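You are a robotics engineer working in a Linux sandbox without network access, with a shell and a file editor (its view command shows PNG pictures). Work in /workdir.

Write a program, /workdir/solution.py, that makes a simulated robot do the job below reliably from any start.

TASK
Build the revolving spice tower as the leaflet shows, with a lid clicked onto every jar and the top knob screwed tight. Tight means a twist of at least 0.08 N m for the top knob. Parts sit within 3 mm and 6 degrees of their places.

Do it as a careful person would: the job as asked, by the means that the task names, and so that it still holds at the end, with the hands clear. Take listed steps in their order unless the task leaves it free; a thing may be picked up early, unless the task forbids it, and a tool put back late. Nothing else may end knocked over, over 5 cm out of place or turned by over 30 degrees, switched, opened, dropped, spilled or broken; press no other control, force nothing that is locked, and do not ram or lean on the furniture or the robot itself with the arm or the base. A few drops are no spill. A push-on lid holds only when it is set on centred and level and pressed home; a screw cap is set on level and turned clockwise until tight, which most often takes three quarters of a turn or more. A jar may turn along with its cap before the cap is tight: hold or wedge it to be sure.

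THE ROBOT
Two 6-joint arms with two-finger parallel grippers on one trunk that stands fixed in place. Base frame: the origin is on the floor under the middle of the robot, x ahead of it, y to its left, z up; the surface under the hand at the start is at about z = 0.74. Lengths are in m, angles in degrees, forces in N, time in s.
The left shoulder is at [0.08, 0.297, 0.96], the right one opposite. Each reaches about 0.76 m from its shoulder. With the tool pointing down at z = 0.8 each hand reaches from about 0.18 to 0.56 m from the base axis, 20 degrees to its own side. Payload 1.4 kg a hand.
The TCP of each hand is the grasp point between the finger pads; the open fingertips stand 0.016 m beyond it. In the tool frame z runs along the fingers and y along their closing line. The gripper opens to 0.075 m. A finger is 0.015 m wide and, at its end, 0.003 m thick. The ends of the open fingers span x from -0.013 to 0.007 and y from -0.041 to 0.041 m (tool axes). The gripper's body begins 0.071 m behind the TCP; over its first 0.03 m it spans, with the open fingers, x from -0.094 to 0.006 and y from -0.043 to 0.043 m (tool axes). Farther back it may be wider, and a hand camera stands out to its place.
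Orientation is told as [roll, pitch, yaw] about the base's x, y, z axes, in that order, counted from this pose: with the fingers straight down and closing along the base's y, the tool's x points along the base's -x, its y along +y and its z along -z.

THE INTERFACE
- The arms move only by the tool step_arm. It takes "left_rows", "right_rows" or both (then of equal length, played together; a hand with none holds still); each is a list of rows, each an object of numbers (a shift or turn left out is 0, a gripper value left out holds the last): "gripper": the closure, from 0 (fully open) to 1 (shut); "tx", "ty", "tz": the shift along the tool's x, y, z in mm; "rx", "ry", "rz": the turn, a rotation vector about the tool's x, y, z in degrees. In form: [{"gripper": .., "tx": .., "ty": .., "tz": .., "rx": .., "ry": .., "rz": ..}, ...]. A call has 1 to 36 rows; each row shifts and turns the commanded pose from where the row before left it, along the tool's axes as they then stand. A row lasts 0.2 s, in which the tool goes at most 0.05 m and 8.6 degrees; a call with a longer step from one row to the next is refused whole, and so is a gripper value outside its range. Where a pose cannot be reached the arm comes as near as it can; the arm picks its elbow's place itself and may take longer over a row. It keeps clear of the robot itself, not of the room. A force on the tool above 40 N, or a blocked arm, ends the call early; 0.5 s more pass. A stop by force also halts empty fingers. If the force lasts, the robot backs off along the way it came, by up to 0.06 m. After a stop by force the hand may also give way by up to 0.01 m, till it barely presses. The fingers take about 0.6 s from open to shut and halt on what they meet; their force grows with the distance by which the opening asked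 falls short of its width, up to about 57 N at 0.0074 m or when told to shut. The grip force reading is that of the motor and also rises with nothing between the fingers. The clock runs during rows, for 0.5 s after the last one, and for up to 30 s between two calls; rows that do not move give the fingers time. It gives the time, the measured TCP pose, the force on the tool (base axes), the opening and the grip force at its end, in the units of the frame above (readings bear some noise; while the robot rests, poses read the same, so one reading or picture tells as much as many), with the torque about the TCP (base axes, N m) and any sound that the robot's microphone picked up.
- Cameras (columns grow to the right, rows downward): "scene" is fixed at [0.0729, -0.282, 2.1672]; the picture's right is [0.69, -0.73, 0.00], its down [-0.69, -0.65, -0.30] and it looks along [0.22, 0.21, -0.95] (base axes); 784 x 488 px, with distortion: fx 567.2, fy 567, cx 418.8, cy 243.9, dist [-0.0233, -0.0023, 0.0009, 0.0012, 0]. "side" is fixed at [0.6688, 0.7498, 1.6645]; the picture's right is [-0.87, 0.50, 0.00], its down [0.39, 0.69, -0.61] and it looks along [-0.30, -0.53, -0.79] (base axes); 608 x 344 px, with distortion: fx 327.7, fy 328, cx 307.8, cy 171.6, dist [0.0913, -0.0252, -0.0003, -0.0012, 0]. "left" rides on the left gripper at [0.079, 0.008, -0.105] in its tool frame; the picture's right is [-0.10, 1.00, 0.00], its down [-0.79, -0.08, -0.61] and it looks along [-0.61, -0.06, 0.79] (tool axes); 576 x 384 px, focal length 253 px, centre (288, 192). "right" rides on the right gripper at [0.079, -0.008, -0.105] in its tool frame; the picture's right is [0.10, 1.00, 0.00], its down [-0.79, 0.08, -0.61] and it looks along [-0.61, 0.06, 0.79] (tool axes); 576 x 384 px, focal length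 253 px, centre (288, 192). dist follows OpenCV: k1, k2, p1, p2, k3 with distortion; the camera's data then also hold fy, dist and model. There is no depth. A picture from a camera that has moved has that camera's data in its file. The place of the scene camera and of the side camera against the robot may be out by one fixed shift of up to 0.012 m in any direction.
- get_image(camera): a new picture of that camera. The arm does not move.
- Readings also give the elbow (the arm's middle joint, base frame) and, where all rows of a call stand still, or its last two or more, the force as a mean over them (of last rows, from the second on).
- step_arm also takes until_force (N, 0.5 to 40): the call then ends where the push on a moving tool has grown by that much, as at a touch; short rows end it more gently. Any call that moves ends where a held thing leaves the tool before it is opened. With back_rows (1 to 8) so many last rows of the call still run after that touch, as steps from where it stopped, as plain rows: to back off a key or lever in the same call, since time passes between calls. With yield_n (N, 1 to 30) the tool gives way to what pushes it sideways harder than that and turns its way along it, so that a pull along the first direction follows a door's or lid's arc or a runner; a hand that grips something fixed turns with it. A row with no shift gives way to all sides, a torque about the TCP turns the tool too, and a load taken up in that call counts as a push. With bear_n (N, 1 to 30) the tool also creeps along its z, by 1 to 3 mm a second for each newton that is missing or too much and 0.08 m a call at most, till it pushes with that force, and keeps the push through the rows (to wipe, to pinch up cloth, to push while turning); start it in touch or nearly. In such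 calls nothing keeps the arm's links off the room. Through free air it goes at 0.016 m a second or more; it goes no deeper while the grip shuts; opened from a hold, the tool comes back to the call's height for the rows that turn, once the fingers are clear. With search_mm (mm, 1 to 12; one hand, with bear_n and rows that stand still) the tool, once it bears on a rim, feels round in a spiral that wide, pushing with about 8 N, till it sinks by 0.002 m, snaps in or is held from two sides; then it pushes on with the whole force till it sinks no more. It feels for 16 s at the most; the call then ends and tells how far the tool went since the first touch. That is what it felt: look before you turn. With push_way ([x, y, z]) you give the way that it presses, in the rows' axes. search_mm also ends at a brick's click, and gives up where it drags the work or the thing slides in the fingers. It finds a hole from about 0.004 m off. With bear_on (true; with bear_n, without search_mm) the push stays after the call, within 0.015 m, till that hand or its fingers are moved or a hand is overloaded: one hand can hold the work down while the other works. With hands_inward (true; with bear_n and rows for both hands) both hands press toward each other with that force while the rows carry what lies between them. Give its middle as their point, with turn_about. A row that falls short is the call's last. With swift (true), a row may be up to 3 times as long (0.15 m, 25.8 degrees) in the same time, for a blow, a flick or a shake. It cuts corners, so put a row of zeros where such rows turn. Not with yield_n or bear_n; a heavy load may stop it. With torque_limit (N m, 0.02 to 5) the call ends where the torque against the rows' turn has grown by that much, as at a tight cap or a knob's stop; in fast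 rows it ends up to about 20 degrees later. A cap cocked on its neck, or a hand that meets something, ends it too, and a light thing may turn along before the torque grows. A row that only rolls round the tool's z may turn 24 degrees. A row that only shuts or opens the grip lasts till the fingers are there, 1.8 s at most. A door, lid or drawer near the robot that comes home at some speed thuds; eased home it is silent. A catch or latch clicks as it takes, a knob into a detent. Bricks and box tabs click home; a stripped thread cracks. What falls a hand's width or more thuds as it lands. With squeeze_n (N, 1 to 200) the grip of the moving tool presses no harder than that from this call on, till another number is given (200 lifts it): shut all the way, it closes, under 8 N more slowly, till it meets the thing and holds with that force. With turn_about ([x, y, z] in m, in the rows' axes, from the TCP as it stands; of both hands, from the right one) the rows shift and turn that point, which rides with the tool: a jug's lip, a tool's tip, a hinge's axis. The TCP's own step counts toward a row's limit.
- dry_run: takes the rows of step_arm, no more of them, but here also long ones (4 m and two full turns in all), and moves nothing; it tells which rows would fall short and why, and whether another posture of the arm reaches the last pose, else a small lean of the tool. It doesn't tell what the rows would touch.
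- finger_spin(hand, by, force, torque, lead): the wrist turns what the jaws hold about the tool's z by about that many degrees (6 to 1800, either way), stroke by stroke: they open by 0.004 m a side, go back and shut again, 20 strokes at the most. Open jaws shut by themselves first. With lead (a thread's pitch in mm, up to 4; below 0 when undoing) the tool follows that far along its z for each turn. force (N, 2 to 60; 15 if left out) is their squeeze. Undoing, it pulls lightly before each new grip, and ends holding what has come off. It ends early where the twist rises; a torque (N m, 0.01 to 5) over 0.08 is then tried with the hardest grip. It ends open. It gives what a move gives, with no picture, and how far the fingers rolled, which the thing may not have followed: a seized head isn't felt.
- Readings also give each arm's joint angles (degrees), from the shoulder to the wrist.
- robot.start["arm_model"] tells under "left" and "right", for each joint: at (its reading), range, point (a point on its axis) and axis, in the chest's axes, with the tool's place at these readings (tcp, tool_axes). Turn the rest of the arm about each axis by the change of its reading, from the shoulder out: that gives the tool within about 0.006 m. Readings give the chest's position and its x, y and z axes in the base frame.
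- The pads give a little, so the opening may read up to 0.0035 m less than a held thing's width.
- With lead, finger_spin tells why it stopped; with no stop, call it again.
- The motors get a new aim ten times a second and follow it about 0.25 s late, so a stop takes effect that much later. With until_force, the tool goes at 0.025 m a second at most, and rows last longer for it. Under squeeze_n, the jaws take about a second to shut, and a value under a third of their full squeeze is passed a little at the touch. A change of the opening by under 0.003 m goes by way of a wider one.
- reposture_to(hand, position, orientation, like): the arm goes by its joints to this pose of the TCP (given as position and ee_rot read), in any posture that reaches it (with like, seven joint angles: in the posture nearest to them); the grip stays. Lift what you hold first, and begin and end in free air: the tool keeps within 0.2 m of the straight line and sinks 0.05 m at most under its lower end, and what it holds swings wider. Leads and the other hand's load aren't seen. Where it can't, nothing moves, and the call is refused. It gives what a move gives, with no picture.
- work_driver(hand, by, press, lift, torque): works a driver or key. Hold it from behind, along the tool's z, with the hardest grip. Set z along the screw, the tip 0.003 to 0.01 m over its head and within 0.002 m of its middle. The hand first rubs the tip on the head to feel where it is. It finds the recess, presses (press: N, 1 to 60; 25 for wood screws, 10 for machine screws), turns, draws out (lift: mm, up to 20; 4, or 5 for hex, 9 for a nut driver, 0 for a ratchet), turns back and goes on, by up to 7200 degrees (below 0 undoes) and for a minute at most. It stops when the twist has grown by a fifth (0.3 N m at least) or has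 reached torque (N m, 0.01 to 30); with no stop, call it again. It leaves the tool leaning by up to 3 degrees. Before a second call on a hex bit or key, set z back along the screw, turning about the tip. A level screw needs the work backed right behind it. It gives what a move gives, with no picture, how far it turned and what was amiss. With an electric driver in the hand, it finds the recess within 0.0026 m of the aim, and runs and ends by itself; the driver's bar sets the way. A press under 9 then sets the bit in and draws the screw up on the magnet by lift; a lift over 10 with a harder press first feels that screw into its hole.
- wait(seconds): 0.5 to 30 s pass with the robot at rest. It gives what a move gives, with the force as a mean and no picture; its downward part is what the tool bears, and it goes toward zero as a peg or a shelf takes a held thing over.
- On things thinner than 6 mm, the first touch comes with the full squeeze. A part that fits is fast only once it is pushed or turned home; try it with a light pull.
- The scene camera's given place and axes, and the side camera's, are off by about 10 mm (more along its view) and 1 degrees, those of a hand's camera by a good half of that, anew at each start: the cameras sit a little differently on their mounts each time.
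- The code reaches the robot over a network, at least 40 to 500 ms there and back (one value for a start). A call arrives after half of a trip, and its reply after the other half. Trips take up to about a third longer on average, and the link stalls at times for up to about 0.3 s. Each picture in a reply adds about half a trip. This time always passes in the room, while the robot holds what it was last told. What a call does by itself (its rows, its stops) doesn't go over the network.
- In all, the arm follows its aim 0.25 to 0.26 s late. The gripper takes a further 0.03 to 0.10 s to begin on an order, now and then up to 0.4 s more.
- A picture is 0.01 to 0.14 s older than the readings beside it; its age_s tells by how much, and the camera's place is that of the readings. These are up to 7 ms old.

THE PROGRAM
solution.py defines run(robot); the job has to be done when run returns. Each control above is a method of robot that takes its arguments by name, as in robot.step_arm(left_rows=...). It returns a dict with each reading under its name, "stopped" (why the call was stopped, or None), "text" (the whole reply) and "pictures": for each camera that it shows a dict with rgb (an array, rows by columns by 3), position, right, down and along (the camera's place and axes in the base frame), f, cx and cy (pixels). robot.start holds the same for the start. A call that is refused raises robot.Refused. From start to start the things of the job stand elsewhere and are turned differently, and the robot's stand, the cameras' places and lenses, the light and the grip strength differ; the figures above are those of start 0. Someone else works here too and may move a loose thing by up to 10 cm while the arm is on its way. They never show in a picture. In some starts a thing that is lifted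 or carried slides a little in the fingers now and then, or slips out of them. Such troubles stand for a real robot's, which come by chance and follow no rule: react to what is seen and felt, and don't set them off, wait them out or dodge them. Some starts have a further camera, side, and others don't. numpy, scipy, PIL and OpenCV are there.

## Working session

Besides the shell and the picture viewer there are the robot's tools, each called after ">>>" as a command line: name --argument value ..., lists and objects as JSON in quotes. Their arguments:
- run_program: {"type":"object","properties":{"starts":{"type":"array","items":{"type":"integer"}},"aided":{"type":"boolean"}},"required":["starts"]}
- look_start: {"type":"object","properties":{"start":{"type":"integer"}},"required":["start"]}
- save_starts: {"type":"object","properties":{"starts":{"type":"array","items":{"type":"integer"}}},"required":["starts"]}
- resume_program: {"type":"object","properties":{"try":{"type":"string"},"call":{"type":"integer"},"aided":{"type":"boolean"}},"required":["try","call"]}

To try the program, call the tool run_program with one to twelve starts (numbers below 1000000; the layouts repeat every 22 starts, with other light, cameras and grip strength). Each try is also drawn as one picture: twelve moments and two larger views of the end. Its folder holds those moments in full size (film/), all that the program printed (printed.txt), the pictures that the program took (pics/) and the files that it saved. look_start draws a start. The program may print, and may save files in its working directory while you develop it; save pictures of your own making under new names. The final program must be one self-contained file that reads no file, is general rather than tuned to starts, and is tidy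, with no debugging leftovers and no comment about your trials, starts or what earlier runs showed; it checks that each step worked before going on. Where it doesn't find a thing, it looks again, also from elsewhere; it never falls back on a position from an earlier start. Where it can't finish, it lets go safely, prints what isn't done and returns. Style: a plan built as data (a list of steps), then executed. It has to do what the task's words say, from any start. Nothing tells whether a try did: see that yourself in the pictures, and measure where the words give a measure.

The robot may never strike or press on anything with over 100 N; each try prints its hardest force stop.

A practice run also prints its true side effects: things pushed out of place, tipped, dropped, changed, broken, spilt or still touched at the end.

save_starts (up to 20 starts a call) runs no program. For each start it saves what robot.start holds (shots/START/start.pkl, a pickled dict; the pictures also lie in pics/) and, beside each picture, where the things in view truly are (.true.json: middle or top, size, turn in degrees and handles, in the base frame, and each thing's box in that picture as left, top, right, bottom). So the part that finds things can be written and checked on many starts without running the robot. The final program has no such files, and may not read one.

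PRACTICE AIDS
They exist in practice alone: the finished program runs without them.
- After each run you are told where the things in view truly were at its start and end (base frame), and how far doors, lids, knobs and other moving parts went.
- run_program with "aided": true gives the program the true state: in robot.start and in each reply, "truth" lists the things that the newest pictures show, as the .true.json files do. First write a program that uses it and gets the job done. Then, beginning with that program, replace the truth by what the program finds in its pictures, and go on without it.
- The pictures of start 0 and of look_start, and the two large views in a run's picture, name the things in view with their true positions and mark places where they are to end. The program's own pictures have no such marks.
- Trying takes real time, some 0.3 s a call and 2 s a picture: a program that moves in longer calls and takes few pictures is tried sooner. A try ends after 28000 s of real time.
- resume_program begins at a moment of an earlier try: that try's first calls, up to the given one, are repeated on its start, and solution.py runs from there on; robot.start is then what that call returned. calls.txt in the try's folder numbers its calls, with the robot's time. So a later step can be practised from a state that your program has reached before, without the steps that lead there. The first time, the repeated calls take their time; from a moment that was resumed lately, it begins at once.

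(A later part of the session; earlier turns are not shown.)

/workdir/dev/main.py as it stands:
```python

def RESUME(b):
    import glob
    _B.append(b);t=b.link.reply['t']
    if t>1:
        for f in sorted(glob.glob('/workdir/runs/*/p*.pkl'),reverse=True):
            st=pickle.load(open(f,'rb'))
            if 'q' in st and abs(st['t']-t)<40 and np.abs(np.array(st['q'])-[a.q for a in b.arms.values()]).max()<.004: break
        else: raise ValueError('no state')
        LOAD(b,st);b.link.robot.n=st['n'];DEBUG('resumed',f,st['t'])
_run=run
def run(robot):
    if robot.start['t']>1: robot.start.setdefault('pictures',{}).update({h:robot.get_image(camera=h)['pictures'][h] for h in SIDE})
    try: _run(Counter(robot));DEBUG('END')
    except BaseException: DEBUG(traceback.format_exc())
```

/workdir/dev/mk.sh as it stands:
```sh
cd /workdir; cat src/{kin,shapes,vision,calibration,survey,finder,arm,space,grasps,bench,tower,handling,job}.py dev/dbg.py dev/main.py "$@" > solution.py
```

```bash
cd /workdir && cat src/calibration.py src/survey.py
```

```text
# ---------------------------------------------------------------- where a hand truly is

STIFFNESS = np.array([80.0, 80, 80, 10, 10, 10])
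LINK_MASS = np.array([1.2, 0.85, 0.45, 1.0]) * np.array(
    [[1, 1, 1, 1], [1, 1, 1, 1], [0, 1, 1, 1], [0, 0, 1, 1], [0, 0, 0, 1], [0, 0, 0, 1]])
FULL_GAP, PAD = 0.075, np.array([0, 0, 0.009])

# Edges of the open left gripper that its camera sees: both ends, in mm along the tool's axes.
FINGER_EDGES = MM * np.array([
    (5.7, -39.6, 15.9, 5.5, -38.5, 15.9), (5.6, -44.5, -7.9, 5.7, -40.6, 13.6),
    (5.6, -62.4, -52.0, 5.8, -47.2, -16.3), (5.6, -62.8, -59.2, 5.5, -62.9, -55.1),
    (-41.0, -62.1, -61.3, 3.2, -62.2, -61.3), (-8.9, -37.3, 12.4, -43.4, -39.4, -24.8),
    (2.5, -38.0, 17.1, -4.7, -37.6, 16.0), (5.5, 38.5, 16.0, 5.8, 39.6, 15.9),
    (5.6, 40.7, 13.4, 5.6, 44.4, -6.9), (5.7, 46.5, -14.6, 5.6, 59.8, -46.0),
    (4.2, 62.0, -50.9, 3.8, 62.3, -65.4), (-0.6, 63.0, -68.1, -38.5, 63.1, -68.0),
    (-42.8, 39.3, -24.5, -8.4, 37.3, 12.7), (-3.6, 37.6, 16.3, 2.7, 37.9, 17.0),
    (6.2, 7.5, -63.1, 6.2, 20.7, -63.1), (1.7, 2.2, -68.0, 1.9, 2.0, -64.1),
    (-1.5, -20.4, -69.5, -1.4, -4.1, -69.6)]).reshape(-1, 2, 3)
FINGER_CORNERS = MM * np.array([(6, 0, 17), (6, 4, 17), (-8, 0, 14), (-8, 4, 14), (6, 26, -52),
                                (6, 26, -70), (6, 0, -70), (-90, 0, -70), (-90, 26, -70)])
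PALM_CORNERS = MM * np.array([(7, 63, -62), (7, -63, -62), (7, 63, -130), (7, -63, -130)])


def gravity(hand, q):
    """The torque of the arm's own weight on each joint."""
    tool, points, axes = chain(hand, q)
    centres = np.vstack([(points[1:4] + points[2:5]) / 2, points[4] + tool[:3, :3] @ (0.015, 0, 0.05)])
    levers = LINK_MASS @ centres - LINK_MASS.sum(1)[:, None] * points
    return 9.81 * (levers[:, 0] * axes[:, 1] - levers[:, 1] * axes[:, 0])


class Calibration:
    """How an arm differs from its readings: joint zeros, sag, play, the shoulder's seat, the tool's length."""

    USUAL = np.r_[np.radians([0, 0, 0, 0, 0, 0, 0, .05, .015, .19, .81, .38, .15, .04, .02, .09, .08, .13]),
                  0, 0, 0, 0, 0, 0, .0006, 0, -.0012]
    SPREAD = np.r_[np.radians([1, 1, 1, 2.5, 1.5, 2, .01, .02, .02, .1, .2, .3, .05, .03, .03, .05, .05, .08]),
                   .008, .008, .008, .01, .012, .0001, .0005, .0005, .001]

    def __init__(self, hand, mount):
        self.hand, self.mount = hand, mount
        self.values = self.USUAL.copy()

    def seat(self, values):
        turn = rot(values[21:24])
        return pose(turn, values[18:21] + shoulder(self.hand) - turn @ shoulder(self.hand))

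    def bend(self, q, drive, values):
        torque = gravity(self.hand, q) - drive
        return values[:6] + values[6:12] * torque + values[12:18] * np.tanh(torque / 0.3)

    def tool(self, q, drive=0.0, values=None):
        """The true tool pose at the motor angles q, where the motors pull with drive beyond the arm's weight."""
        values = self.values if values is None else values
        bent = q + self.bend(q, drive, values)
        return self.seat(values) @ chain(self.hand, bent)[0] @ pose(None, values[24:])

    def joints(self, T, margin=0.0):
        """The motor angles that put the true tool at T, or None."""
        bent = solve_joints(self.hand, inverse(self.seat(self.values)) @ T @ pose(None, -self.values[24:]), -0.1)
        if bent is None:
            return None
        q = bent - self.bend(bent - self.values[:6], 0.0, self.values)
        return q if min(spare(q).min(), spare(bent).min()) > margin else None

    def fit_mount(self, views):
        """Places the camera on the hand by the outline of the open fingers."""
        view = copy.copy(views[0])
        view.image = 100 * np.log(np.mean([v.image for v in views], 0) + 15)
        view.T = self.mount
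        ends = FINGER_EDGES * (1, SIDE[self.hand], 1)
        counts = np.clip(np.linalg.norm(view.project(ends[:, 1]) - view.project(ends[:, 0]), axis=1) / 5, 2, 10)
        points = np.vstack([np.linspace(a, b, int(n)) for (a, b), n in zip(ends, counts)])
        tangents = np.repeat(unit(ends[:, 1] - ends[:, 0]) * SIDE[self.hand], counts.astype(int), 0)
        normals = view.normals(points, tangents)[1]
        grey, shift = view.image @ GREY, np.zeros(3)
        for step, count, width in ((0.002, 10, 5), (0.0007, 4, 2.5)):
            shifts = shift + grid(*[np.arange(-count, count + 1) * step] * 3)
            uv = view.project(points - shifts[:, None])
            rise = sample(grey, uv + width * normals) - sample(grey, uv - width * normals)
            shift = shifts[rise.clip(-30, 40).mean(1).argmax()]
        view.T = shifted(self.mount, shift)
        view.image = np.mean([v.image for v in views], 0)
        prior = 1 / np.array([0.006] * 3 + [0.008] * 3) ** 2
        for reach in (7, 7, 5, 5, 4, 3, 3, 3):
            uv, normals = view.normals(points, tangents)
            offset, contrast = find_edges(view, uv, normals, np.full(len(uv), RIM), -GREY, reach)
            weight = view.shows(uv) * (contrast > 8) / (1 + (4 * offset / reach) ** 2) / 0.3 ** 2
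            slope = view.slopes(points, normals)
            J = -np.c_[slope, np.cross(points - view.eye, slope)]
            view.T = nudged(view.T, np.linalg.solve(J.T * weight @ J + np.diag(prior),
                                                    J.T * weight @ offset - prior * difference(view.T, self.mount)))
        self.mount = view.T

    def cover_hand(self, view, gap):
        tool = view.T @ inverse(self.mount)
        for side in (-1, 1):
            view.cover(apply(tool, (FINGER_CORNERS + (0, gap / 2, 0)) * (1, side, 1)))
        view.cover(apply(tool, PALM_CORNERS))

# ---------------------------------------------------------------- making all cameras agree

FIRM = 1e-5


class Mat:
    """The grey mat; T is the middle of its top."""

    HALF = np.array([0.15, 0.38])

    def __init__(self, T):
        self.T = T

    def edges(self, view):
        eye = apply(inverse(self.T), view.eye)
        corners = np.array([(1, -1, 0), (-1, -1, 0), (-1, 1, 0), (1, 1, 0)]) * (*self.HALF, 0)
        points, tangents = [], []
        for a, b in zip(corners, np.roll(corners, -1, 0)):
            from_outside = np.cross(b - a, eye - a)[2] > 0
            points.append(np.linspace(a, b, 42)[1:-1] + from_outside * UP * (TABLE_Z - MAT_Z))
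            tangents.append(np.tile(unit(b - a), (40, 1)))
        return np.vstack(points), np.vstack(tangents), np.full(160, RIM), np.float32(TINTS["mat"])

    def in_sight(self, view):
        return True

    def beyond(self, points):
        local = (np.asarray(points)[..., :2] - self.T[:2, 3]) @ self.T[:2, :2]
        return np.abs(local) - self.HALF, np.sign(local)

    def depth(self, points):
        """How far the points lie inside the mat's sides."""
        return -self.beyond(points)[0].max(-1)

    def outward(self, point):
        """The level direction that leads from the mat to a point near its edge."""
        beyond, sign = self.beyond(point)
        return self.T[:3, :2] @ unit(sign * (np.maximum(beyond, 0) + 1e-6 * (beyond == beyond.max())))


class Sighting:
    """Points of a thing, and the lines (pixel place and normal) on which a view shows them."""

    def __init__(self, view, thing, points, uv, normals, noise):
        self.view, self.thing, self.points, self.uv, self.normals, self.noise = view, thing, points, uv, normals, noise

    def misses(self):
        """The misses in pixels, and how they grow with a nudge of the camera and of the thing."""
        points = apply(self.thing.T, self.points)
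        slope = self.view.slopes(points, self.normals)
        return (((self.view.project(points) - self.uv) * self.normals).sum(1),
                -np.hstack([slope, np.cross(points - self.view.eye, slope)]),
                np.hstack([slope, np.cross(points - self.thing.T[:3, 3], slope)]))


def open_edges(view, thing, others):
    """The edges of a thing that nothing hides: points, pixel places, normals, kinds and tint."""
    points, tangents, kinds, tint = thing.edges(view)
    world = apply(thing.T, points)
    uv, normals = view.normals(world, tangents @ thing.T[:3, :3].T)
    keep = view.shows(uv)
    rays = unit(world - view.eye)
    for other in others:
        if other is not thing and keep.any():
            near = np.linalg.norm(np.cross(rays, other.middle - view.eye), axis=1) < other.shape.radius + other.shape.height / 2
            if near.any():
                keep[near] &= ~hidden(other.shape, other.T, world[near], view.eye, MM)
    return points[keep], uv[keep], normals[keep], kinds[keep], tint


def sight(view, thing, others, reach):
    """Finds a thing's edges within reach pixels of where they are expected; None if too few show."""
    if not thing.in_sight(view):
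        return None
    points, uv, normals, kinds, tint = open_edges(view, thing, others)
    if len(points) < 8:
        return None
    offset, contrast = find_edges(view, uv, normals, kinds, tint, reach)
    keep = contrast > 4
    if keep.sum() < 8:
        return None
    noise = np.hypot(0.4, 6 / contrast[keep]) * max(1.0, keep.sum() / 40) ** 0.25
    return Sighting(view, thing, points[keep], (uv + offset[:, None] * normals)[keep], normals[keep], noise)


def lid_blobs(view):
    """The shape and pixel place of every whole blob with a lid's colour and size."""
    found = []
    for shape in (LARGE_LID, SMALL_LID):
        mask = (colour_share(view.image, shape.colour) > 0.5).astype(np.uint8)
        mask = cv2.morphologyEx(mask, cv2.MORPH_OPEN, np.ones((3, 3)))
        for contour in cv2.findContours(mask, cv2.RETR_EXTERNAL, cv2.CHAIN_APPROX_NONE)[0]:
            uv = contour[:, 0].astype(float)
            if len(uv) < 20 or not view.shows(uv).all() or (view.rays(uv)[:, 2] > -0.45).any():
                continue
            flat = view.on_plane(uv, MAT_Z + 0.004)[:, :2].astype(np.float32)
            middle, sides, _ = cv2.minAreaRect(flat / MM)
            sides = np.array(sides) * MM / (2 * shape.radius)
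            if sides.min() > 0.75 and sides.max() < 1.6 and cv2.contourArea(flat) > 1.9 * shape.radius ** 2:
                found.append((shape, view.project([middle[0] * MM, middle[1] * MM, MAT_Z + 0.004])))
    return found


def find_mat(view):
    """The grey mat, from the overhead view."""
    step = 0.003
    xs, ys = np.arange(0.1, 0.85, step), np.arange(-0.75, 0.75, step)
    uv = view.project(grid(xs, ys, [MAT_Z]).reshape(len(xs), len(ys), 3))
    warm = cv2.GaussianBlur(warmth(sample(view.image, uv)), (0, 0), 1)
    slope = np.hypot(*np.gradient(warm))
    best = (0, None)
    for limit in np.arange(-0.05, 0.25, 0.02):
        mask = cv2.morphologyEx(((warm < limit) & view.shows(uv)).astype(np.uint8), cv2.MORPH_OPEN, np.ones((9, 9)))
        for contour in cv2.findContours(mask, cv2.RETR_EXTERNAL, cv2.CHAIN_APPROX_NONE)[0]:
            box = cv2.minAreaRect(contour)
            short, long = np.sort(box[1]) * step
            if 0.25 < short < 0.35 and 0.65 < long < 0.85:
                corners = cv2.boxPoints(box)
                on_sides = np.mean([abs(cv2.pointPolygonTest(corners, (float(u), float(v)), True)) < 2
                                    for u, v in contour[::8, 0]])
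                filled = cv2.contourArea(cv2.convexHull(contour)) / np.prod(box[1])
                sharp = np.median(slope[contour[:, 0, 1], contour[:, 0, 0]])
                best = max(best, (on_sides * sharp * filled ** 4, corners), key=lambda b: b[0])
    if best[1] is None:
        return None
    corners = best[1][:, ::-1] * step + (xs[0], ys[0])
    long = max(corners[1] - corners[0], corners[2] - corners[1], key=np.linalg.norm)
    return Mat(pose(rot_z(-math.atan(long[0] / long[1])), (*corners.mean(0), MAT_Z)))


class Survey:
    """Adjusts the arms' calibrations, the cameras and the things seen until all pictures agree."""

    FIXED_CAMERA = np.array([0.012] * 3 + [0.018] * 3)
    HAND_CAMERA = np.array([0.0004] * 3 + [0.0015] * 3)

    def __init__(self, views, calibrations, mat):
        self.views, self.calibrations, self.mat = views, calibrations, mat

    def expected(self, view):
        """Where the calibration puts a hand's camera, and how that moves with each of its values."""
        cal = self.calibrations[view.camera]
        T = cal.tool(view.q, view.drive) @ cal.mount
        moves = [difference(cal.tool(view.q, view.drive, cal.values + step) @ cal.mount, T)
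                 for step in 1e-5 * np.eye(len(cal.values))]
        return T, np.array(moves).T / 1e-5

    def match_lids(self, hand, lids):
        """Pairs the lid blobs in a hand's views with the lids, as one error of the arm best explains."""
        pairs, spread = [], self.calibrations[hand].SPREAD
        for view in (v for v in self.views if v.camera == hand):
            by_values = self.expected(view)[1] * spread
            for number, (shape, uv) in enumerate(lid_blobs(view)):
                for lid in (l for l in lids if l.shape is shape):
                    seen = Sighting(view, lid, np.tile(UP * shape.height / 2, (2, 1)), uv, np.eye(2), 1.5)
                    miss, by_camera, by_lid = seen.misses()
                    x, y = lid.place[:2] - (0.45, 0)
                    by_scene = by_lid[:, :2] @ [[0.03, 0, -0.02 * y, 0.02 * x], [0, 0.03, 0.02 * x, 0.02 * y]]
                    pairs.append((seen, (id(view), number), miss, np.hstack([by_camera @ by_values, by_scene])))
        if not pairs:
            return []
        misses, slopes = np.array([p[2] for p in pairs]), np.array([p[3] for p in pairs])
        same_blob = np.array([[a[1] == b[1] for a in pairs] for b in pairs])
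        best = (0, [])
        for first in range(len(pairs)):
            error, cover = np.zeros(slopes.shape[2]), np.eye(slopes.shape[2])
            left, chosen, merit = np.ones(len(pairs), bool), [], 0
            while left.any():
                miss = misses + slopes @ error
                doubt = np.linalg.inv(slopes @ cover @ slopes.transpose(0, 2, 1) + 4.0 ** 2 * np.eye(2))
                surprise = np.where(left, np.einsum("ni,nij,nj->n", miss, doubt, miss), np.inf)
                k = surprise.argmin() if chosen else first
                if surprise[k] > 12:
                    break
                gain = cover @ slopes[k].T @ doubt[k]
                error, cover = error - gain @ miss[k], cover - gain @ slopes[k] @ cover
                chosen.append(pairs[k][0])
                merit += 12 - surprise[k]
                left &= ~same_blob[k]
            best = max(best, (merit, chosen), key=lambda b: b[0])
        return best[1]

    def adjust(self, sightings, slack, tolerance, rounds=2):
        """Gauss-Newton over everything; slack tells how far each thing may be nudged in a round."""
        hands = [h for h in self.calibrations if any(v.camera == h for v in self.views)]
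        slack = {**slack, self.mat: (1, 1, FIRM, FIRM, FIRM, 1)}
        items = self.views + list(slack)
        index = {id(item): np.arange(6) + 6 * k for k, item in enumerate(items)}
        width = len(Calibration.USUAL)
        index.update({h: np.arange(width) + 6 * len(items) + width * k for k, h in enumerate(hands)})
        size = 6 * len(items) + width * len(hands)
        for _ in range(rounds):
            H, g = np.zeros((size, size)), np.zeros(size)

            def add(keys, J, miss, weight):
                at = np.concatenate([index[key] for key in keys])
                H[np.ix_(at, at)] += J.T * weight @ J
                g[at] += J.T * weight @ miss

            for seen in sightings:
                miss, by_camera, by_thing = seen.misses()
                add((id(seen.view), id(seen.thing)), np.hstack([by_camera, by_thing]), miss,
                    1 / (1 + (miss / tolerance) ** 2) / seen.noise ** 2)
            for view in self.views:
                if view.camera in hands:
                    T, by_values = self.expected(view)
                    add((id(view), view.camera), np.hstack([np.eye(6), -by_values]), difference(view.T, T),
                        self.HAND_CAMERA ** -2)
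                else:
                    add((id(view),), np.eye(6), difference(view.T, view.given), self.FIXED_CAMERA ** -2)
            for hand in hands:
                cal = self.calibrations[hand]
                add((hand,), np.eye(width), cal.values - cal.USUAL, cal.SPREAD ** -2)
            for thing, loose in slack.items():
                add((id(thing),), np.eye(6), np.zeros(6), np.asarray(loose) ** -2.0)
            step = -np.linalg.solve(H, g)
            for item in items:
                item.T = nudged(item.T, step[index[id(item)]])
            for hand in hands:
                self.calibrations[hand].values += step[index[hand]]

    def polish(self, slack, reaches):
        """Adjusts everything to the edges of the mat and of these parts."""
        for reach in reaches:
            sightings = [seen for view in self.views for thing in [*slack, self.mat]
                         if (seen := sight(view, thing, slack, reach))]
            self.adjust(sightings, slack, reach / 4)
        return sightings

    def begin(self, overhead):
        """A first calibration, on the lids and the sides of the mat."""
        lids, sightings = [], []
        for shape, uv in lid_blobs(overhead):
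            lid = Part(shape, pose(None, overhead.on_plane(uv, MAT_Z + 0.003) - UP * shape.height / 2))
            lid.T[2, 3] = np.interp(self.mat.depth(lid.place), (-0.02, 0.005), (TABLE_Z, MAT_Z))
            lids.append(lid)
            sightings.append(Sighting(overhead, lid, np.tile(UP * shape.height / 2, (2, 1)), uv, np.eye(2), 0.7))
        for hand in self.calibrations:
            sightings += self.match_lids(hand, lids)
        lids = [lid for lid in lids if sum(seen.thing is lid for seen in sightings) > 1]
        sightings = [seen for seen in sightings if seen.thing in lids]
        sightings.append(sight(overhead, self.mat, lids, 8))
        slack = {lid: (1, 1, FIRM, FIRM, FIRM, FIRM) for lid in lids}
        for tolerance in (100, 10, 3):
            self.adjust(sightings, slack, tolerance)
        for lid in lids:
            if -0.03 < self.mat.depth(lid.place) < 0.01:
                slack[lid] = (1, 1, 0.003, 0.1, 0.1, FIRM)
        return self.polish(slack, (10, 6, 4, 3))
```

```bash
cd /workdir && cat src/finder.py; cat dev/dumps.py dev/h2.py dev/ed.py dev/lg.sh dev/tr.sh
```

```text
# ---------------------------------------------------------------- finding the parts

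LEAFLET_HALF, LEAFLET_PROFILE = 0.22, ((-0.005, 0), (0.13, 0.28), (0.22, 0))

class Site:
    """The table, the mat on it and the leaflet that stands behind the mat."""

    def __init__(self, overhead, mat):
        self.mat = mat
        self.middle = mat.T[:3, 3]
        self.xs = self.middle[0] + np.arange(-0.3, 0.37, 0.004)
        self.ys = self.middle[1] + np.arange(-0.63, 0.63, 0.004)
        self.floor = grid(self.xs, self.ys, [TABLE_Z]).reshape(len(self.xs), len(self.ys), 3)
        uv = overhead.project(self.floor)
        colours, shown = sample(overhead.image, uv), overhead.shows(uv)
        wood = self.opened((warmth(colours) > 0.25) & shown, 3)
        self.front = self.near_edge(wood)
        bare = ~wood & shown
        self.leaflet = self.tent(bare & (self.floor[..., 0] > self.middle[0]) & (mat.depth(self.floor) < -0.01)
                                 & (np.abs(self.floor[..., 1] - self.middle[1]) < 0.4))
        self.floor[..., 2] = self.ground(self.floor)

    @staticmethod
    def opened(mask, size):
        return cv2.morphologyEx(mask.astype(np.uint8), cv2.MORPH_OPEN, np.ones((size, size))) > 0

    def near_edge(self, mask):
        """The two ends of the straight side that a patch on the table turns to the robot."""
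        points = np.array([(self.xs[column.argmax()], y) for column, y in zip(mask.T, self.ys) if column.any()])
        lines = zip(points[::3], points[len(points) // 3::3])
        x, y = points[max((np.abs((points - a) @ (unit(b - a)[::-1] * (1, -1))) < 0.006 for a, b in lines), key=sum)].T
        return np.stack([np.polyval(np.polyfit(y, x, 1), y[[0, -1]]), y[[0, -1]]], 1)

    def tent(self, pale):
        """The leaflet's frame: x runs backward from the middle of its lower edge."""
        patches = cv2.findContours(np.uint8(self.opened(pale, 3)), cv2.RETR_EXTERNAL, cv2.CHAIN_APPROX_SIMPLE)[0]
        if not patches or cv2.contourArea(paper := max(patches, key=cv2.contourArea)) < 500:
            return pose(None, (*self.middle[:2] + (0.19, 0), TABLE_Z))
        a, b = self.near_edge(cv2.fillConvexPoly(np.zeros(pale.shape, np.uint8), cv2.convexHull(paper), 1))
        return pose(rot_z(math.atan2(a[0] - b[0], b[1] - a[1])), (*(a + b) / 2, TABLE_Z))

    def cover_leaflet(self, view):
        corners = apply(self.leaflet, [(x, y * LEAFLET_HALF, z) for x, z in LEAFLET_PROFILE for y in np.linspace(-1, 1, 9)])
        ahead = (corners - view.eye) @ view.T[:3, 2] > 0.02
        if ahead.sum() > 2:
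            view.cover(corners[ahead])

    def ground(self, points):
        return np.where(self.mat.depth(points) > 0, MAT_Z, TABLE_Z)

    def behind_front(self, points):
        (x0, y0), (x1, y1) = self.front
        return points[..., 0] - x0 - (points[..., 1] - y0) * (x1 - x0) / (y1 - y0)

    def inside_table(self, points):
        return np.min([self.behind_front(points), points[..., 1] - self.ys[0], self.ys[-1] - points[..., 1]], 0)

    def postures(self, shape, middle):
        """Groups of poses in which a part may rest about here: standing, astride the mat's edge, on its side."""
        depth = self.mat.depth(middle)
        spins = [rot_z(a) for a in np.radians(np.arange(0, 90, 6) if len(shape.pockets) else [0])]
        levels = [MAT_Z] * int(depth > -0.025) + [TABLE_Z] * int(depth < 0.025 - shape.base)
        standing = [pose(spin, (*middle[:2], z)) for z in levels for spin in spins]
        if -shape.base - 0.03 < depth < 0.015:
            for span in (1.05, 1.35, 1.8):
                tilt = math.asin(min((MAT_Z - TABLE_Z) / (span * shape.base), 0.5))
                R = rot(np.cross(UP, self.mat.outward(middle)) * tilt)
                place = (*middle[:2] - R[:2, 2] * shape.height / 2, TABLE_Z + shape.base * math.sin(tilt))
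                standing += [pose(R @ spin, place) for spin in spins]
        yield standing
        if shape.radius < shape.height < 0.1:
            turns = [rot_z(a) @ rot_y(math.pi / 2) for a in np.radians(np.arange(0, 360, 15))]
            yield [pose(R, (*middle[:2], z + shape.radius) - R[:, 2] * shape.height / 2) for z in levels for R in turns]

    def slack(self, part):
        """Stands a part exactly upright where it must be, and tells how its pose is still free."""
        spin = 1 if len(part.shape.pockets) else FIRM
        depth = self.mat.depth(part.place)
        if part.axis[2] > math.cos(0.003 / part.shape.base) and not -part.shape.base + 0.004 < depth < -0.002:
            part.T = pose(upright(part.T)[:3, :3], (*part.middle[:2], MAT_Z if depth > -0.003 else TABLE_Z))
            return 1, 1, FIRM, FIRM, FIRM, spin
        return 1, 1, 0.002, 0.1, 0.1, 0.1

    def settle(self, part):
        """Raises a part that was fitted as sunk into the bench."""
        points = np.vstack(hull_points(part))
        part.T = shifted(part.T, UP * max(self.ground(points).min() - points[:, 2].min(), 0))

    def share(self, view, colour):
        """For each pixel: how surely it shows a part of this colour, and whether that can be told there."""
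        if colour not in ("glass", "cream"):
            return colour_share(view.image, colour), view.free
        rows, columns = view.free.shape
        coarse = view.on_plane(grid(np.arange(0.5, rows, 2), np.arange(0.5, columns, 2))[:, ::-1], MAT_Z - 0.004)
        on_mat, on_table = (cv2.resize(d.reshape(rows // 2, -1).astype(np.float32), (columns, rows))
                            for d in (self.mat.depth(coarse), self.inside_table(coarse)))
        mat, wood = (on_mat > 0.006) & (view.free > 0), (on_mat < -0.008) & (on_table > 0.004) & (view.free > 0)
        soft = cv2.GaussianBlur(view.image, (0, 0), 1.2)
        share = ramp(warmth(soft), 0.29, 0.22)
        if mat.sum() > 100:
            usual = np.median(soft[mat], 0)
            paler = np.maximum(ramp(warmth(soft) - warmth(usual), 0.015, 0.04), ramp(soft[..., 0] / usual[0], 1.3, 1.6))
            share = np.where(mat, paler, share)
        return share, (mat | wood).astype(np.float32)


def upright(T):
    """T turned the shortest way, about its origin, till its z axis points up."""
    lean = np.cross(T[:3, 2], UP)
    return nudged(T, np.r_[0, 0, 0, unit(lean) * math.atan2(np.linalg.norm(lean), T[2, 2])])


def match(part, views, others, shifts=np.zeros((1, 3))):
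    """From 0 to 1, how plainly the views show the part when it is moved by each of the shifts.

    Where a view has a map of patches, the part must also fill its patch and end where that ends.
    """
    edged, edges, filled, fills = np.zeros(len(shifts)), 1.0, 0, 0
    for view in views:
        points, _, normals, kinds, tint = open_edges(view, part, others)
        if len(points) < 8:
            continue
        weight, some = math.sqrt(len(points)), slice(None, None, len(points) // 90 + 1)
        points, normals, kinds = points[some], np.float32(normals[some]), kinds[some]
        uv = view.project(apply(part.T, points))
        if len(shifts) > 1:
            moved = np.stack([view.project(apply(part.T, points) + MM * e) - uv for e in np.eye(3)])
            uv = uv + np.tensordot(shifts / MM, moved, 1)
        uv = np.float32(uv).reshape(len(shifts), -1, 2)
        contrast = edge_contrast(view, uv, normals, kinds, tint)
        plain = (kinds == CREASE) | (kinds == PALE_RIM)
        along = normals[plain, ::-1] * np.float32([1, -1])
        contrast[:, plain] -= edge_contrast(view, uv[:, plain], along, kinds[plain], tint)
        light = sample(view.image, uv[len(uv) // 2]).mean()
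        edged += np.tanh(contrast / (1 + 0.07 * light)).mean(1) * weight
        edges += weight
        rim = (kinds >= RIM) & (points[:, 2] < 0.1)
        if view.patches is not None and rim.any():
            inner, outer = (sample(view.patches, uv[:, rim] + k * normals[rim]) for k in (-2, 3))
            filled += (inner - outer).mean(1) * weight
            fills += (np.abs(inner) + np.abs(outer)).mean(1) * weight
    return edged / edges if np.ndim(fills) == 0 else (edged / edges + filled / (fills + 8)) / 2


def slide_to_match(part, views, others, shifts):
    scores = match(part, views, others, shifts)
    part.T = shifted(part.T, shifts[scores.argmax()])
    return scores.max()


def level_shifts(span, step):
    line = np.arange(-span, span + step / 2, step)
    return grid(line, line, [0])


def fit_pose(part, views, others, slack, reaches=(4, 3, 2.5), frame=None, riders=()):
    """Nudges a part onto its edges and those of the parts it bears, and tells how plainly it then shows.

    slack is how far it may shift along, and turn about, the axes of the frame (the base's if left out).
    """
    start, loose = part.T, np.diag(np.asarray(slack, float))
    if frame is not None:
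        R = frame[:3, :3]
        loose = np.block([[R, np.cross(R.T, part.place - frame[:3, 3]).T], [0 * R, R]]) @ loose
    firmness = np.linalg.inv(loose).T @ np.linalg.inv(loose)
    for reach in reaches:
        H, g = firmness, firmness @ difference(part.T, start)
        for seen in filter(None, (sight(view, thing, others, reach) for view in views for thing in (part, *riders))):
            miss, _, J = seen.misses()
            J[:, 3:] += np.cross(seen.thing.place - part.place, J[:, :3])
            weight = 1 / (1 + (4 * miss / reach) ** 2) / seen.noise ** 2
            H, g = H + J.T * weight @ J, g + J.T * weight @ miss
        twist, pivot = -np.linalg.solve(H, g), part.place
        for thing in (part, *riders):
            thing.T = shifted(turned(thing.T, pivot, twist[3:]), twist[:3])
    return match(part, views, others)[0]


def best_views(views, place, count=5):
    showing = [view for view in views if view.shows(view.project(place[None]))[0]]
    return sorted(showing, key=lambda v: (v.camera != "scene") * np.linalg.norm(v.eye - place) / v.f[0])[:count]


def recognise(site, shapes, place, views, others):
    """Parts of these shapes in their best poses about here, each with how plainly it shows."""
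    views, results = best_views(views, place), []
    for groups in zip(*(site.postures(shape, place) for shape in shapes)):
        for shape, poses in zip(shapes, groups):
            guesses = [Part(shape, T) for T in poses]
            scores = [slide_to_match(part, views, others, level_shifts(0.02, 0.0025)) for part in guesses]
            for k in np.argsort(scores)[-3:]:
                fit_pose(guesses[k], views, others, site.slack(guesses[k]))
                results.append((fit_pose(guesses[k], views, others, site.slack(guesses[k])), guesses[k]))
        if results and max(score for score, _ in results) > CERTAIN:
            break
    return results


def hull_points(part):
    a = np.linspace(0, 2 * np.pi, 16, endpoint=False)
    return [apply(part.T, np.vstack([np.stack([x + outer * np.cos(a), y + outer * np.sin(a), z + 0 * a], 1)
                                     for z in (bottom, top)])) for x, y, outer, _, bottom, top in part.shape.tubes]


def with_patches(site, view, colour, known):
    """The view with a map: 1 on this colour where no known part explains it, -1 off it, 0 where unsure."""
    masked, view = copy.copy(view), copy.copy(view)
    masked.free = view.free.copy()
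    for corners in (c for part in known if part.in_sight(view) for c in hull_points(part)):
        masked.cover(corners)
    share, sure = site.share(masked, colour)
    view.patches = np.float32((2 * share - 1) * sure)
    return view


def likely_places(site, shape, views):
    """Where the views agree on a patch of about the shape's size, best first."""
    total, weight = 0, 0.3
    spots = site.floor + UP * min(shape.height / 2, 0.02) * (shape.radius < 0.05)
    for view in views:
        patch = sample(view.patches, view.project(spots)) * unit(view.eye - spots)[..., 2] ** 4
        total, weight = total + np.maximum(patch, 0), weight + np.abs(patch)
    disc = cv2.getStructuringElement(cv2.MORPH_ELLIPSE, (2 * int(shape.radius / 0.004) + 1,) * 2)
    heat = cv2.filter2D(total / weight * (site.inside_table(spots) > -0.01), -1, disc / disc.sum())
    heat = cv2.GaussianBlur(heat, (0, 0), 1)
    peaks = (heat == cv2.dilate(heat, disc, iterations=2)) & (heat > (0.15 if shape.radius < 0.05 else 0.4))
    return list(spots[peaks][np.argsort(-heat[peaks])])


def overlap(a, b):
    return np.linalg.norm((a.middle - b.middle)[:2]) < (a.shape.radius + b.shape.radius) * 0.8


def find_parts(site, views, wanted, known=()):
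    """Looks for one part of each shape in wanted, among the things that are not yet known."""
    found, wanted = [], list(wanted)
    for group in SEARCH_ORDER:
        shapes = [shape for shape in group if shape in wanted]
        if not shapes:
            continue
        others = [*known, *found]
        marked = [with_patches(site, view, shapes[0].colour, others) for view in views]
        places = likely_places(site, shapes[0], marked)[:sum(wanted.count(s) for s in shapes) + 3]
        results = [result for place in places for result in recognise(site, shapes, place, marked, others)]
        for score, part in sorted(results, key=lambda result: -result[0]):
            if score > PLAIN and part.shape in wanted and not any(overlap(part, p) for p in [*known, *found]):
                wanted.remove(part.shape)
                found.append(part)
    return found


PLAIN, CERTAIN = 0.45, 0.72
SEARCH_ORDER = [(LARGE_LID,), (SMALL_LID,), (FOOT, LARGE_CAROUSEL), (SMALL_CAROUSEL,), (KNOB,),
                (SMALL_JAR, LARGE_JAR, SPACER)]
import sys,glob;sys.path.insert(0,'/workdir/dev')
from fake import *
import fake
fake.DUMPING=False
LOG=[];fake.DEBUG=lambda *a:LOG.append(a)
_b=Bench(Counter(Fake()));fake._B[:]=[_b]
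def load(f):
    b=_b;st=pickle.load(open(f,'rb'));LOAD(b,st)
    v=View.__new__(View);v.__dict__.update(st['view']);v.image=cv2.imdecode(v.image,1).astype(np.float32)/.7;v.free=cv2.imdecode(v.free,0).astype(np.float32)
    Arm.T=property(lambda a:st['tool']);b.look=lambda arm:v;b.link.robot.truth=st['truth'];b.link.reply=dict(b.link.reply,t=st['t']);LOG.clear()
    return b,v,st
def draw(view,parts,box=(200,90,400,290),sc=2,cols=((0,255,0),(255,0,255),(0,200,255))):
    o=cv2.resize(view.image.clip(0,255).astype(np.uint8),None,fx=sc,fy=sc,interpolation=cv2.INTER_CUBIC)
    for group,c in zip(parts,cols):
        for p in group if isinstance(group,list) else [group]:
            for w in view.project(apply(p.T,outline(p.shape,p.T,view,4)[0])):
                w=np.clip((w+.5)*sc-.5,-9999,9999);cv2.circle(o,(int(w[0]*16),int(w[1]*16)),12,c,-1,cv2.LINE_AA,4)
    return o[int(box[1]*sc):int(box[3]*sc),int(box[0]*sc):int(box[2]*sc)]
from dumps import *
# true in-hand motion between consecutive looks, from truth in the tool frame
for d in sorted(glob.glob('/workdir/runs/%s_*'%sys.argv[1])):
    last=None;out=[];n=0;E=[]
    for f in sorted(glob.glob(d+'/d*_held.pkl')):
        b,v,st=load(f);p=b.holder.held
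        ts=[t for t in st['truth'] if np.linalg.norm(np.array(t['centre'])-p.middle)<.035 and abs(max(t['size'])-max(2*p.shape.radius,p.shape.height))<.003]
        if not ts: continue
        t=min(ts,key=lambda t:np.linalg.norm(np.array(t['centre'])-p.middle));e=(np.array(t['centre'])-p.middle)*1e3;E.append(e);n+=1
        out.append((f[-14:-9],p.shape.name,e,t['tilt'],math.degrees(math.acos(min(1,p.axis[2])))))
    m=np.median(E,0);print(d[-7:],n,len(glob.glob(d+'/d*_held.pkl')),m.round(1),np.std(E,0).round(1))
    for f,s,e,a,c in out:
        if np.abs(e-m).max()>4.5 or abs(a-c)>4: print('   ',f,s,(e-m).round(),a,round(c))
def sub(f,*pairs):
    f=f if '/' in f else '/workdir/src/'+f+'.py';s=open(f).read()
    for a,b in pairs:
        assert s.count(a)==1,(f,s.count(a),a); s=s.replace(a,b)
    open(f,'w').write(s)
def span(f,a,b,new):
    f=f if '/' in f else '/workdir/src/'+f+'.py';s=open(f).read();assert s.count(a)==1,(f,s.count(a),a);i=s.index(a);j=s.index(b,i+1) if b else len(s)
    open(f,'w').write(s[:i]+new+s[j:])
# usage: lg.sh run [grep -E pattern]
sed -E 's/\[ +/[/g;s/ +\]/]/g;s/ +/ /g;s/, /,/g;s/-0\.0\b/0/g;s/\.0\b//g;s/([0-9])\. /\1 /g;s/([0-9])\.\]/\1]/g' /workdir/runs/$1/log.txt | grep -E "${2:-.}"
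# usage: tr.sh RUNPREFIX : troubles per run, with the number of parts built
for d in /workdir/runs/$1_*; do r=$(basename $d); echo "## $r"; bash /workdir/dev/lg.sh $r "TROUBLE|===|FORGET| search |Error" | awk '/===/{if ($4 ~ /^p/) p=substr($4,1,3);next} {t=$1; $1=""; sub(/TROUBLE /,""); k=p $0; if (k==last) {n++} else {if (last) print t0, last, (n>1?"x" n:""); last=k;n=1;t0=t}} END{if (last) print t0,last,(n>1?"x" n:"")}' | sed "s/'//g" | cut -c1-${2:-150}; done
```

```bash
cd /workdir && bash dev/mk.sh && ls dev && ls runs/019_start58 | head -50 && cat dev/fake.py
```

```text
ba0.py
ba1.py
ba_1.pkl
ba_3.pkl
ba_6.pkl
ba_9.pkl
body.py
col1.py
dbg.py
dumps.py
ed.py
exp1.py
exp2.py
exp3.py
exp4.py
exp5.py
exp6.py
exp7.py
f1.py
f2.py
f3.py
f4.py
f5.py
f6.py
f7.py
f8.py
fake.py
far1.py
gripfit.py
h1.py
h2.py
id1.py
k1.py
km.py
km2.py
leaf.png
lg.sh
lib.py
m0.png
m1.png
main.py
mk.sh
mounts.pkl
poses.pkl
s1.py
s2.py
s3.py
s3.sh
sn.py
st.py
summ.py
summ2.py
t1.py
t2.py
t3.py
t4.py
t5.py
tk.py
top.py
tr.sh
util.py
v.png
v2.png
calls.txt
d0107_loose.pkl
d0113_held.pkl
d0117_held.pkl
d0117_tower.pkl
d0150_tower.pkl
d0155_loose.pkl
d0162_held.pkl
d0164_held.pkl
d0164_tower.pkl
d0178_tower.pkl
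d0184_tower.pkl
d0196_tower.pkl
d0211_loose.pkl
d0218_held.pkl
d0221_held.pkl
d0221_tower.pkl
d0234_held.pkl
d0234_tower.pkl
d0248_tower.pkl
d0268_tower.pkl
d0280_tower.pkl
d0285_tower.pkl
d0297_tower.pkl
d0306_tower.pkl
d0318_tower.pkl
d0334_loose.pkl
d0341_held.pkl
d0344_held.pkl
d0344_tower.pkl
d0358_held.pkl
d0358_tower.pkl
d0372_tower.pkl
d0391_tower.pkl
d0404_tower.pkl
d0413_tower.pkl
d0426_tower.pkl
d0443_loose.pkl
d0452_held.pkl
d0457_held.pkl
d0457_tower.pkl
d0468_held.pkl
d0468_tower.pkl
d0479_tower.pkl
d0498_held.pkl
d0498_tower.pkl
d0508_held.pkl
d0508_tower.pkl
d0520_held.pkl
d0520_tower.pkl
# runs solution.py offline against a perfect kinematic robot with recorded pictures: catches slips of the pen
import sys,pickle,os;sys.path[:0]=['/workdir/dev'];os.makedirs('/tmp/fk',exist_ok=True);os.chdir('/tmp/fk');open('log.txt','w')
exec(compile(open('/workdir/solution.py').read(),'/workdir/solution.py','exec'))
class Fake:
    class Refused(Exception): pass
    def __init__(s):
        s.d=pickle.load(open('/workdir/runs/005_start22/data.pkl','rb'));s.start=s.d['start'];s.T={h:read_pose(s.start,h) for h in SIDE};s.g={h:.075 for h in SIDE};s.t=0;s.k=0
    def rep(s):
        r=dict(t=s.t,stopped=None,text='t:')
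        for h,T in s.T.items():
            r[h+'_position']=T[:3,3];r[h+'_ee_rot']=Rotation.from_matrix(T[:3,:3]@rot_y(math.pi)).as_euler('xyz',degrees=True);r[h+'_joint angles']=np.insert(np.degrees(solve_joints(h,T,-1)),2,0)
            r[h+'_finger_gap']=s.g[h];r[h+'_finger_force']=0;r[h+'_force']=[0,0,0];r[h+'_moment']=[0,0,0]
        return r
    def step_arm(s,left_rows=(),right_rows=(),**k):
        for h,rows in(('left',left_rows),('right',right_rows)):
            for w in rows:
                v=np.array([w.get(k,0) for k in('tx','ty','tz','rx','ry','rz')],float);assert np.linalg.norm(v[:3])<=50 and np.linalg.norm(v[3:])<=8.6,v
                s.T[h]=s.T[h]@pose(rot(np.radians(v[3:])),v[:3]/1e3);s.t+=.2
                if 'gripper' in w:s.g[h]=.075*(1-w['gripper'])
        s.t+=.8;return s.rep()
    def reposture_to(s,hand,position,orientation,like):
        s.T[hand]=read_pose({hand+'_position':position,hand+'_ee_rot':orientation},hand);return s.rep()
    def get_image(s,camera):
        S=[x for x in s.d['shots'] if x['cam']==camera and x['tag']!='grip'];s.k+=1;return dict(pictures={camera:S[s.k%len(S)]['pic']})
if __name__=='__main__':
    def survey(b):
        import glob
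        LOAD(b,pickle.load(open((glob.glob(f'/workdir/runs/{sys.argv[1]}/survey.pkl')+[f'/workdir/runs/{sys.argv[1]}/{(sys.argv[2:] or ["p01"])[0]}.pkl'])[0],'rb')))
        for a in b.arms.values(): b.link.robot.r.T[a.hand]=a.command
        b.link.reply=b.link.robot.r.rep()
    Bench.survey=survey;sight=lambda *a:None;match=lambda p,v,o,s=np.zeros((1,3)):.8-np.abs(s).sum(1)
    Lag.at=lambda s,q,w:np.zeros(6);holds=lambda a:True;SNAP=lambda *a:0;Link.clicked=True;Tower.see=lambda s,*a,**k:True
    Arm.gap=property(lambda a:a.width if a.held else a.link.reply[a.hand+'_finger_gap'])
    np.ptp=lambda a:0;DUMPING=False
    t0=time.time();run(Fake());print(open('log.txt').read(),'real',time.time()-t0)
```

```bash
cd /workdir && for r in 45 47 54; do echo "## $r"; bash dev/lg.sh 019_start$r "knob|tighten|turn |height|test|truth" | cut -c1-140; done | head -150
```

```text
## 45
1542 plan top knob [0.29 0.3 0.74] [-0 0 1] 2.938 [('right',52,52,52)]
1566 hover top knob 0.637 [1 -0.1 0.3]
1596 knob -1 [3.2 1 6.4] 1.117
1603 placed top knob 0.22 [0.6 1.7 1.5]
1603 tighten left 36 120
1646 turn 0.33 [0.06] 33.1
1646 height 0.562 6.45
1666 turn 0.67 [0.02] 32.9
1683 turn 1 [0.06] 33.1
1700 turn 1.33 [0.09] 33.3
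1718 turn 1.67 [0.01] 33.1
1718 height 0.611 5.617
1738 turn 2 [0.08] 33.1
1756 turn 2.33 [0.08] 33.1
1773 turn 2.67 [0.08] 33.1
1790 turn 3 [0.03] 33.1
1790 height 0.564 2.783
1811 turn 3.33 [0.05] 32.9
1828 turn 3.67 [0.06] 33.3
1846 turn 4 [0.07] 33.1
1864 turn 4.33 [0.07] 32.9
1864 height 0.576 1.2
1884 turn 4.67 [0.06] 33.1
1906 turn 5 [0.03,0.09,0.04,0.11] 33.1
1928 turn 5.33 [0.08,0.07,0.07,0.06] 32.9
1928 height 0.57 1.45
1928 truth spice tower foot [0.489,0.091,0.838] -90 0 [0.749,0.927]
1953 turn 5.67 [0.06,0.03,0.06,0.05] 32.9
1953 height 0.608 0.867
1953 truth spice tower foot [0.489,0.091,0.838] -90 0 [0.749,0.927]
1977 turn 6 [0.07,0.07,0.13,0.16] 32.9
1977 height 0.624 -0.467
1977 truth spice tower foot [0.489,0.091,0.838] -90 0 [0.749,0.927]
2001 turn 6.33 [0.18,0.1,0.08,0.01] 32.1
2001 height 0.617 -0.55
2001 truth spice tower foot [0.488,0.091,0.838] -90 0 [0.749,0.927]
2026 turn 6.67 [0.11,0.07,0.1,0.06] 32.5
2026 height 0.621 0.25
2026 truth spice tower foot [0.488,0.091,0.838] -90 0 [0.749,0.927]
2050 turn 7 [0.14,0.1,0.13,0.06] 31.4
2050 height 0.59 0.25
2050 truth spice tower foot [0.487,0.091,0.838] -91 0 [0.749,0.927]
2075 turn 7.33 [0.08,0.02,0.17,0.1] 29.6
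2075 height 0.627 -0.5
2075 truth spice tower foot [0.484,0.09,0.838] -94 0 [0.749,0.927]
2096 TROUBLE the left arm was stopped: stopped in row 10 (left hand): the held thing left the tool; the commanded pose is now the measured o
2096 tighten left 44 120
2098 TROUBLE the left arm was stopped: stopped in row 3 (left hand): the held thing left the tool; the commanded pose is now the measured on
2098 tighten left 32 120
2125 turn 0.33 [0.03] 0
2125 height 0.386 1.2
2140 test 10 0.05 0 [0.08,0.09,0.06]
2140 truth spice tower foot [0.464,0.079,0.841] -116 3 [0.748,0.934]
2155 test 10 0 0 [0.06,0.07,0.06]
2155 truth spice tower foot [0.468,0.081,0.838] -117 0 [0.749,0.927]
2170 test 20 0 0 [0.07,0.1,0.07]
2170 truth spice tower foot [0.47,0.08,0.838] -120 0 [0.749,0.927]
2184 test 20 0 6 [0.43,0.41,0.26]
2184 truth spice tower foot [0.47,0.08,0.838] -120 0 [0.749,0.927]
2196 test 10 0.05 0 [0.05,0.05,-0.01]
2196 truth spice tower foot [0.47,0.08,0.838] -120 0 [0.749,0.927]
## 47
1348 plan top knob [0.22 0.13 0.74] [-0 0 1] 4.046 [('right',36,36,36)]
1368 plan top knob [0.22 0.13 0.74] [-0 0 1] 4.192 [('right',48,48,48)]
1374 hover top knob 0.643 [1.9 -0.9 0.5]
1405 knob -1 [1.9 -1.5 9.9] 3.437
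1425 knob -3 [-0.7 1.6 9.6] 2.23
1445 knob 1 [3.4 -0.3 8.3] 2.236
1452 placed top knob 0.208 [2 3.3 -3.5]
1452 tighten right 44 120
1475 turn 0.33 [0.1] 33.1
1475 height 0.592 6.95
1494 turn 0.67 [0.04] 33.1
1509 turn 1 [0.04] 33.1
1526 turn 1.33 [0.05] 33.1
1543 turn 1.67 [0.08] 33.1
1543 height 0.597 5.617
1562 turn 2 [0.02] 33.1
1579 turn 2.33 [0.03] 33.1
1595 turn 2.67 [0.03] 33.1
1612 turn 3 [0.06] 33.1
1612 height 0.632 3.033
1631 turn 3.33 [0.07] 33.1
1648 turn 3.67 [0.05] 33.1
1664 turn 4 [0.09] 33.1
1681 turn 4.33 [0.03] 33.1
1681 height 0.607 2.45
1700 turn 4.67 [0.07] 33.1
1720 turn 5 [0,0.05,0.06,0.05] 33.1
1740 turn 5.33 [0.07,0.02,0.05,0.11] 33.1
1740 height 0.627 0.95
1740 truth spice tower foot [0.439,0.039,0.838] -90 0 [0.749,0.927]
1763 turn 5.67 [0.07,0.07,0.03,0.08] 33.1
1763 height 0.624 0.867
1763 truth spice tower foot [0.439,0.039,0.838] -90 0 [0.749,0.927]
1786 turn 6 [0.03,0.06,0.12,0.18] 33.1
1786 height 0.631 0.533
1786 truth spice tower foot [0.439,0.039,0.838] -90 0 [0.749,0.927]
1808 turn 6.33 [0.08,0.11,0.13,0.09] 33.1
1808 height 0.66 0.45
1808 truth spice tower foot [0.439,0.039,0.838] -90 0 [0.749,0.927]
1830 turn 6.67 [0.09,0.13,0.1,0.08] 32.7
1830 height 0.606 0.25
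1830 truth spice tower foot [0.439,0.039,0.838] -90 0 [0.749,0.927]
1852 turn 7 [0.08,0.11,0.08,0.08] 32.3
1852 height 0.619 0.25
1852 truth spice tower foot [0.439,0.039,0.838] -91 0 [0.749,0.927]
1874 turn 7.33 [0.15,0.11,0.04,0.08] 31.5
1874 height 0.612 0.75
1874 truth spice tower foot [0.439,0.032,0.838] -97 0 [0.749,0.927]
1898 turn 7.67 [0.15,0.1,0.09,0.15] 27.4
1898 height 0.584 0.25
1898 truth spice tower foot [0.431,0.015,0.838] -118 0 [0.749,0.927]
1912 test 10 0.05 0 [-0.01,0.06,-0.02]
1912 truth spice tower foot [0.431,0.015,0.838] -118 0 [0.749,0.927]
1923 test 10 0 0 [0.26,0.25,0.31]
1923 truth spice tower foot [0.431,0.015,0.838] -118 0 [0.749,0.927]
1936 test 20 0 0 [0.36,0.38,0.42]
1936 truth spice tower foot [0.43,0.013,0.838] -120 0 [0.749,0.927]
1949 test 20 0 6 [0.39,0.42,0.47]
1949 truth spice tower foot [0.43,0.013,0.838] -121 0 [0.749,0.927]
1959 test 10 0.05 0 [0.06,0.05,0.06]
1959 truth spice tower foot [0.43,0.013,0.838] -121 0 [0.749,0.927]
## 54
1182 plan top knob [0.29 0.06 0.75] [0 0 1] 2.574 [('left',16,16,16)]
1200 hover top knob 0.833 [2 -1.9 0.2]
1226 knob -1 [2.4 1.1 5] 1.102
1232 placed top knob 0.652 [7.4 -7.7 -7]
1232 tighten left 20 120
1255 turn 0.33 [0.05] 33
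1255 height 0.713 5.2
1273 turn 0.67 [0.01] 33.3
1289 turn 1 [0.05] 33
1305 turn 1.33 [0.04] 32.7
1321 turn 1.67 [0.06] 33
1321 height 0.672 3.117
1339 turn 2 [0.04] 33
1356 turn 2.33 [0.06] 32.7
1372 turn 2.67 [0.09] 33
1388 turn 3 [0.05] 33
1388 height 0.698 1.783
1406 turn 3.33 [0.04] 33
1423 turn 3.67 [0.02] 33
1439 turn 4 [0.05] 33.3
1456 turn 4.33 [0.06] 33
1456 height 0.668 -0.05
1474 turn 4.67 [0.05] 33
1493 turn 5 [0.09,0.04,0.06,0.02] 33
1512 turn 5.33 [0.05,0.04,0.07,0.05] 33
```

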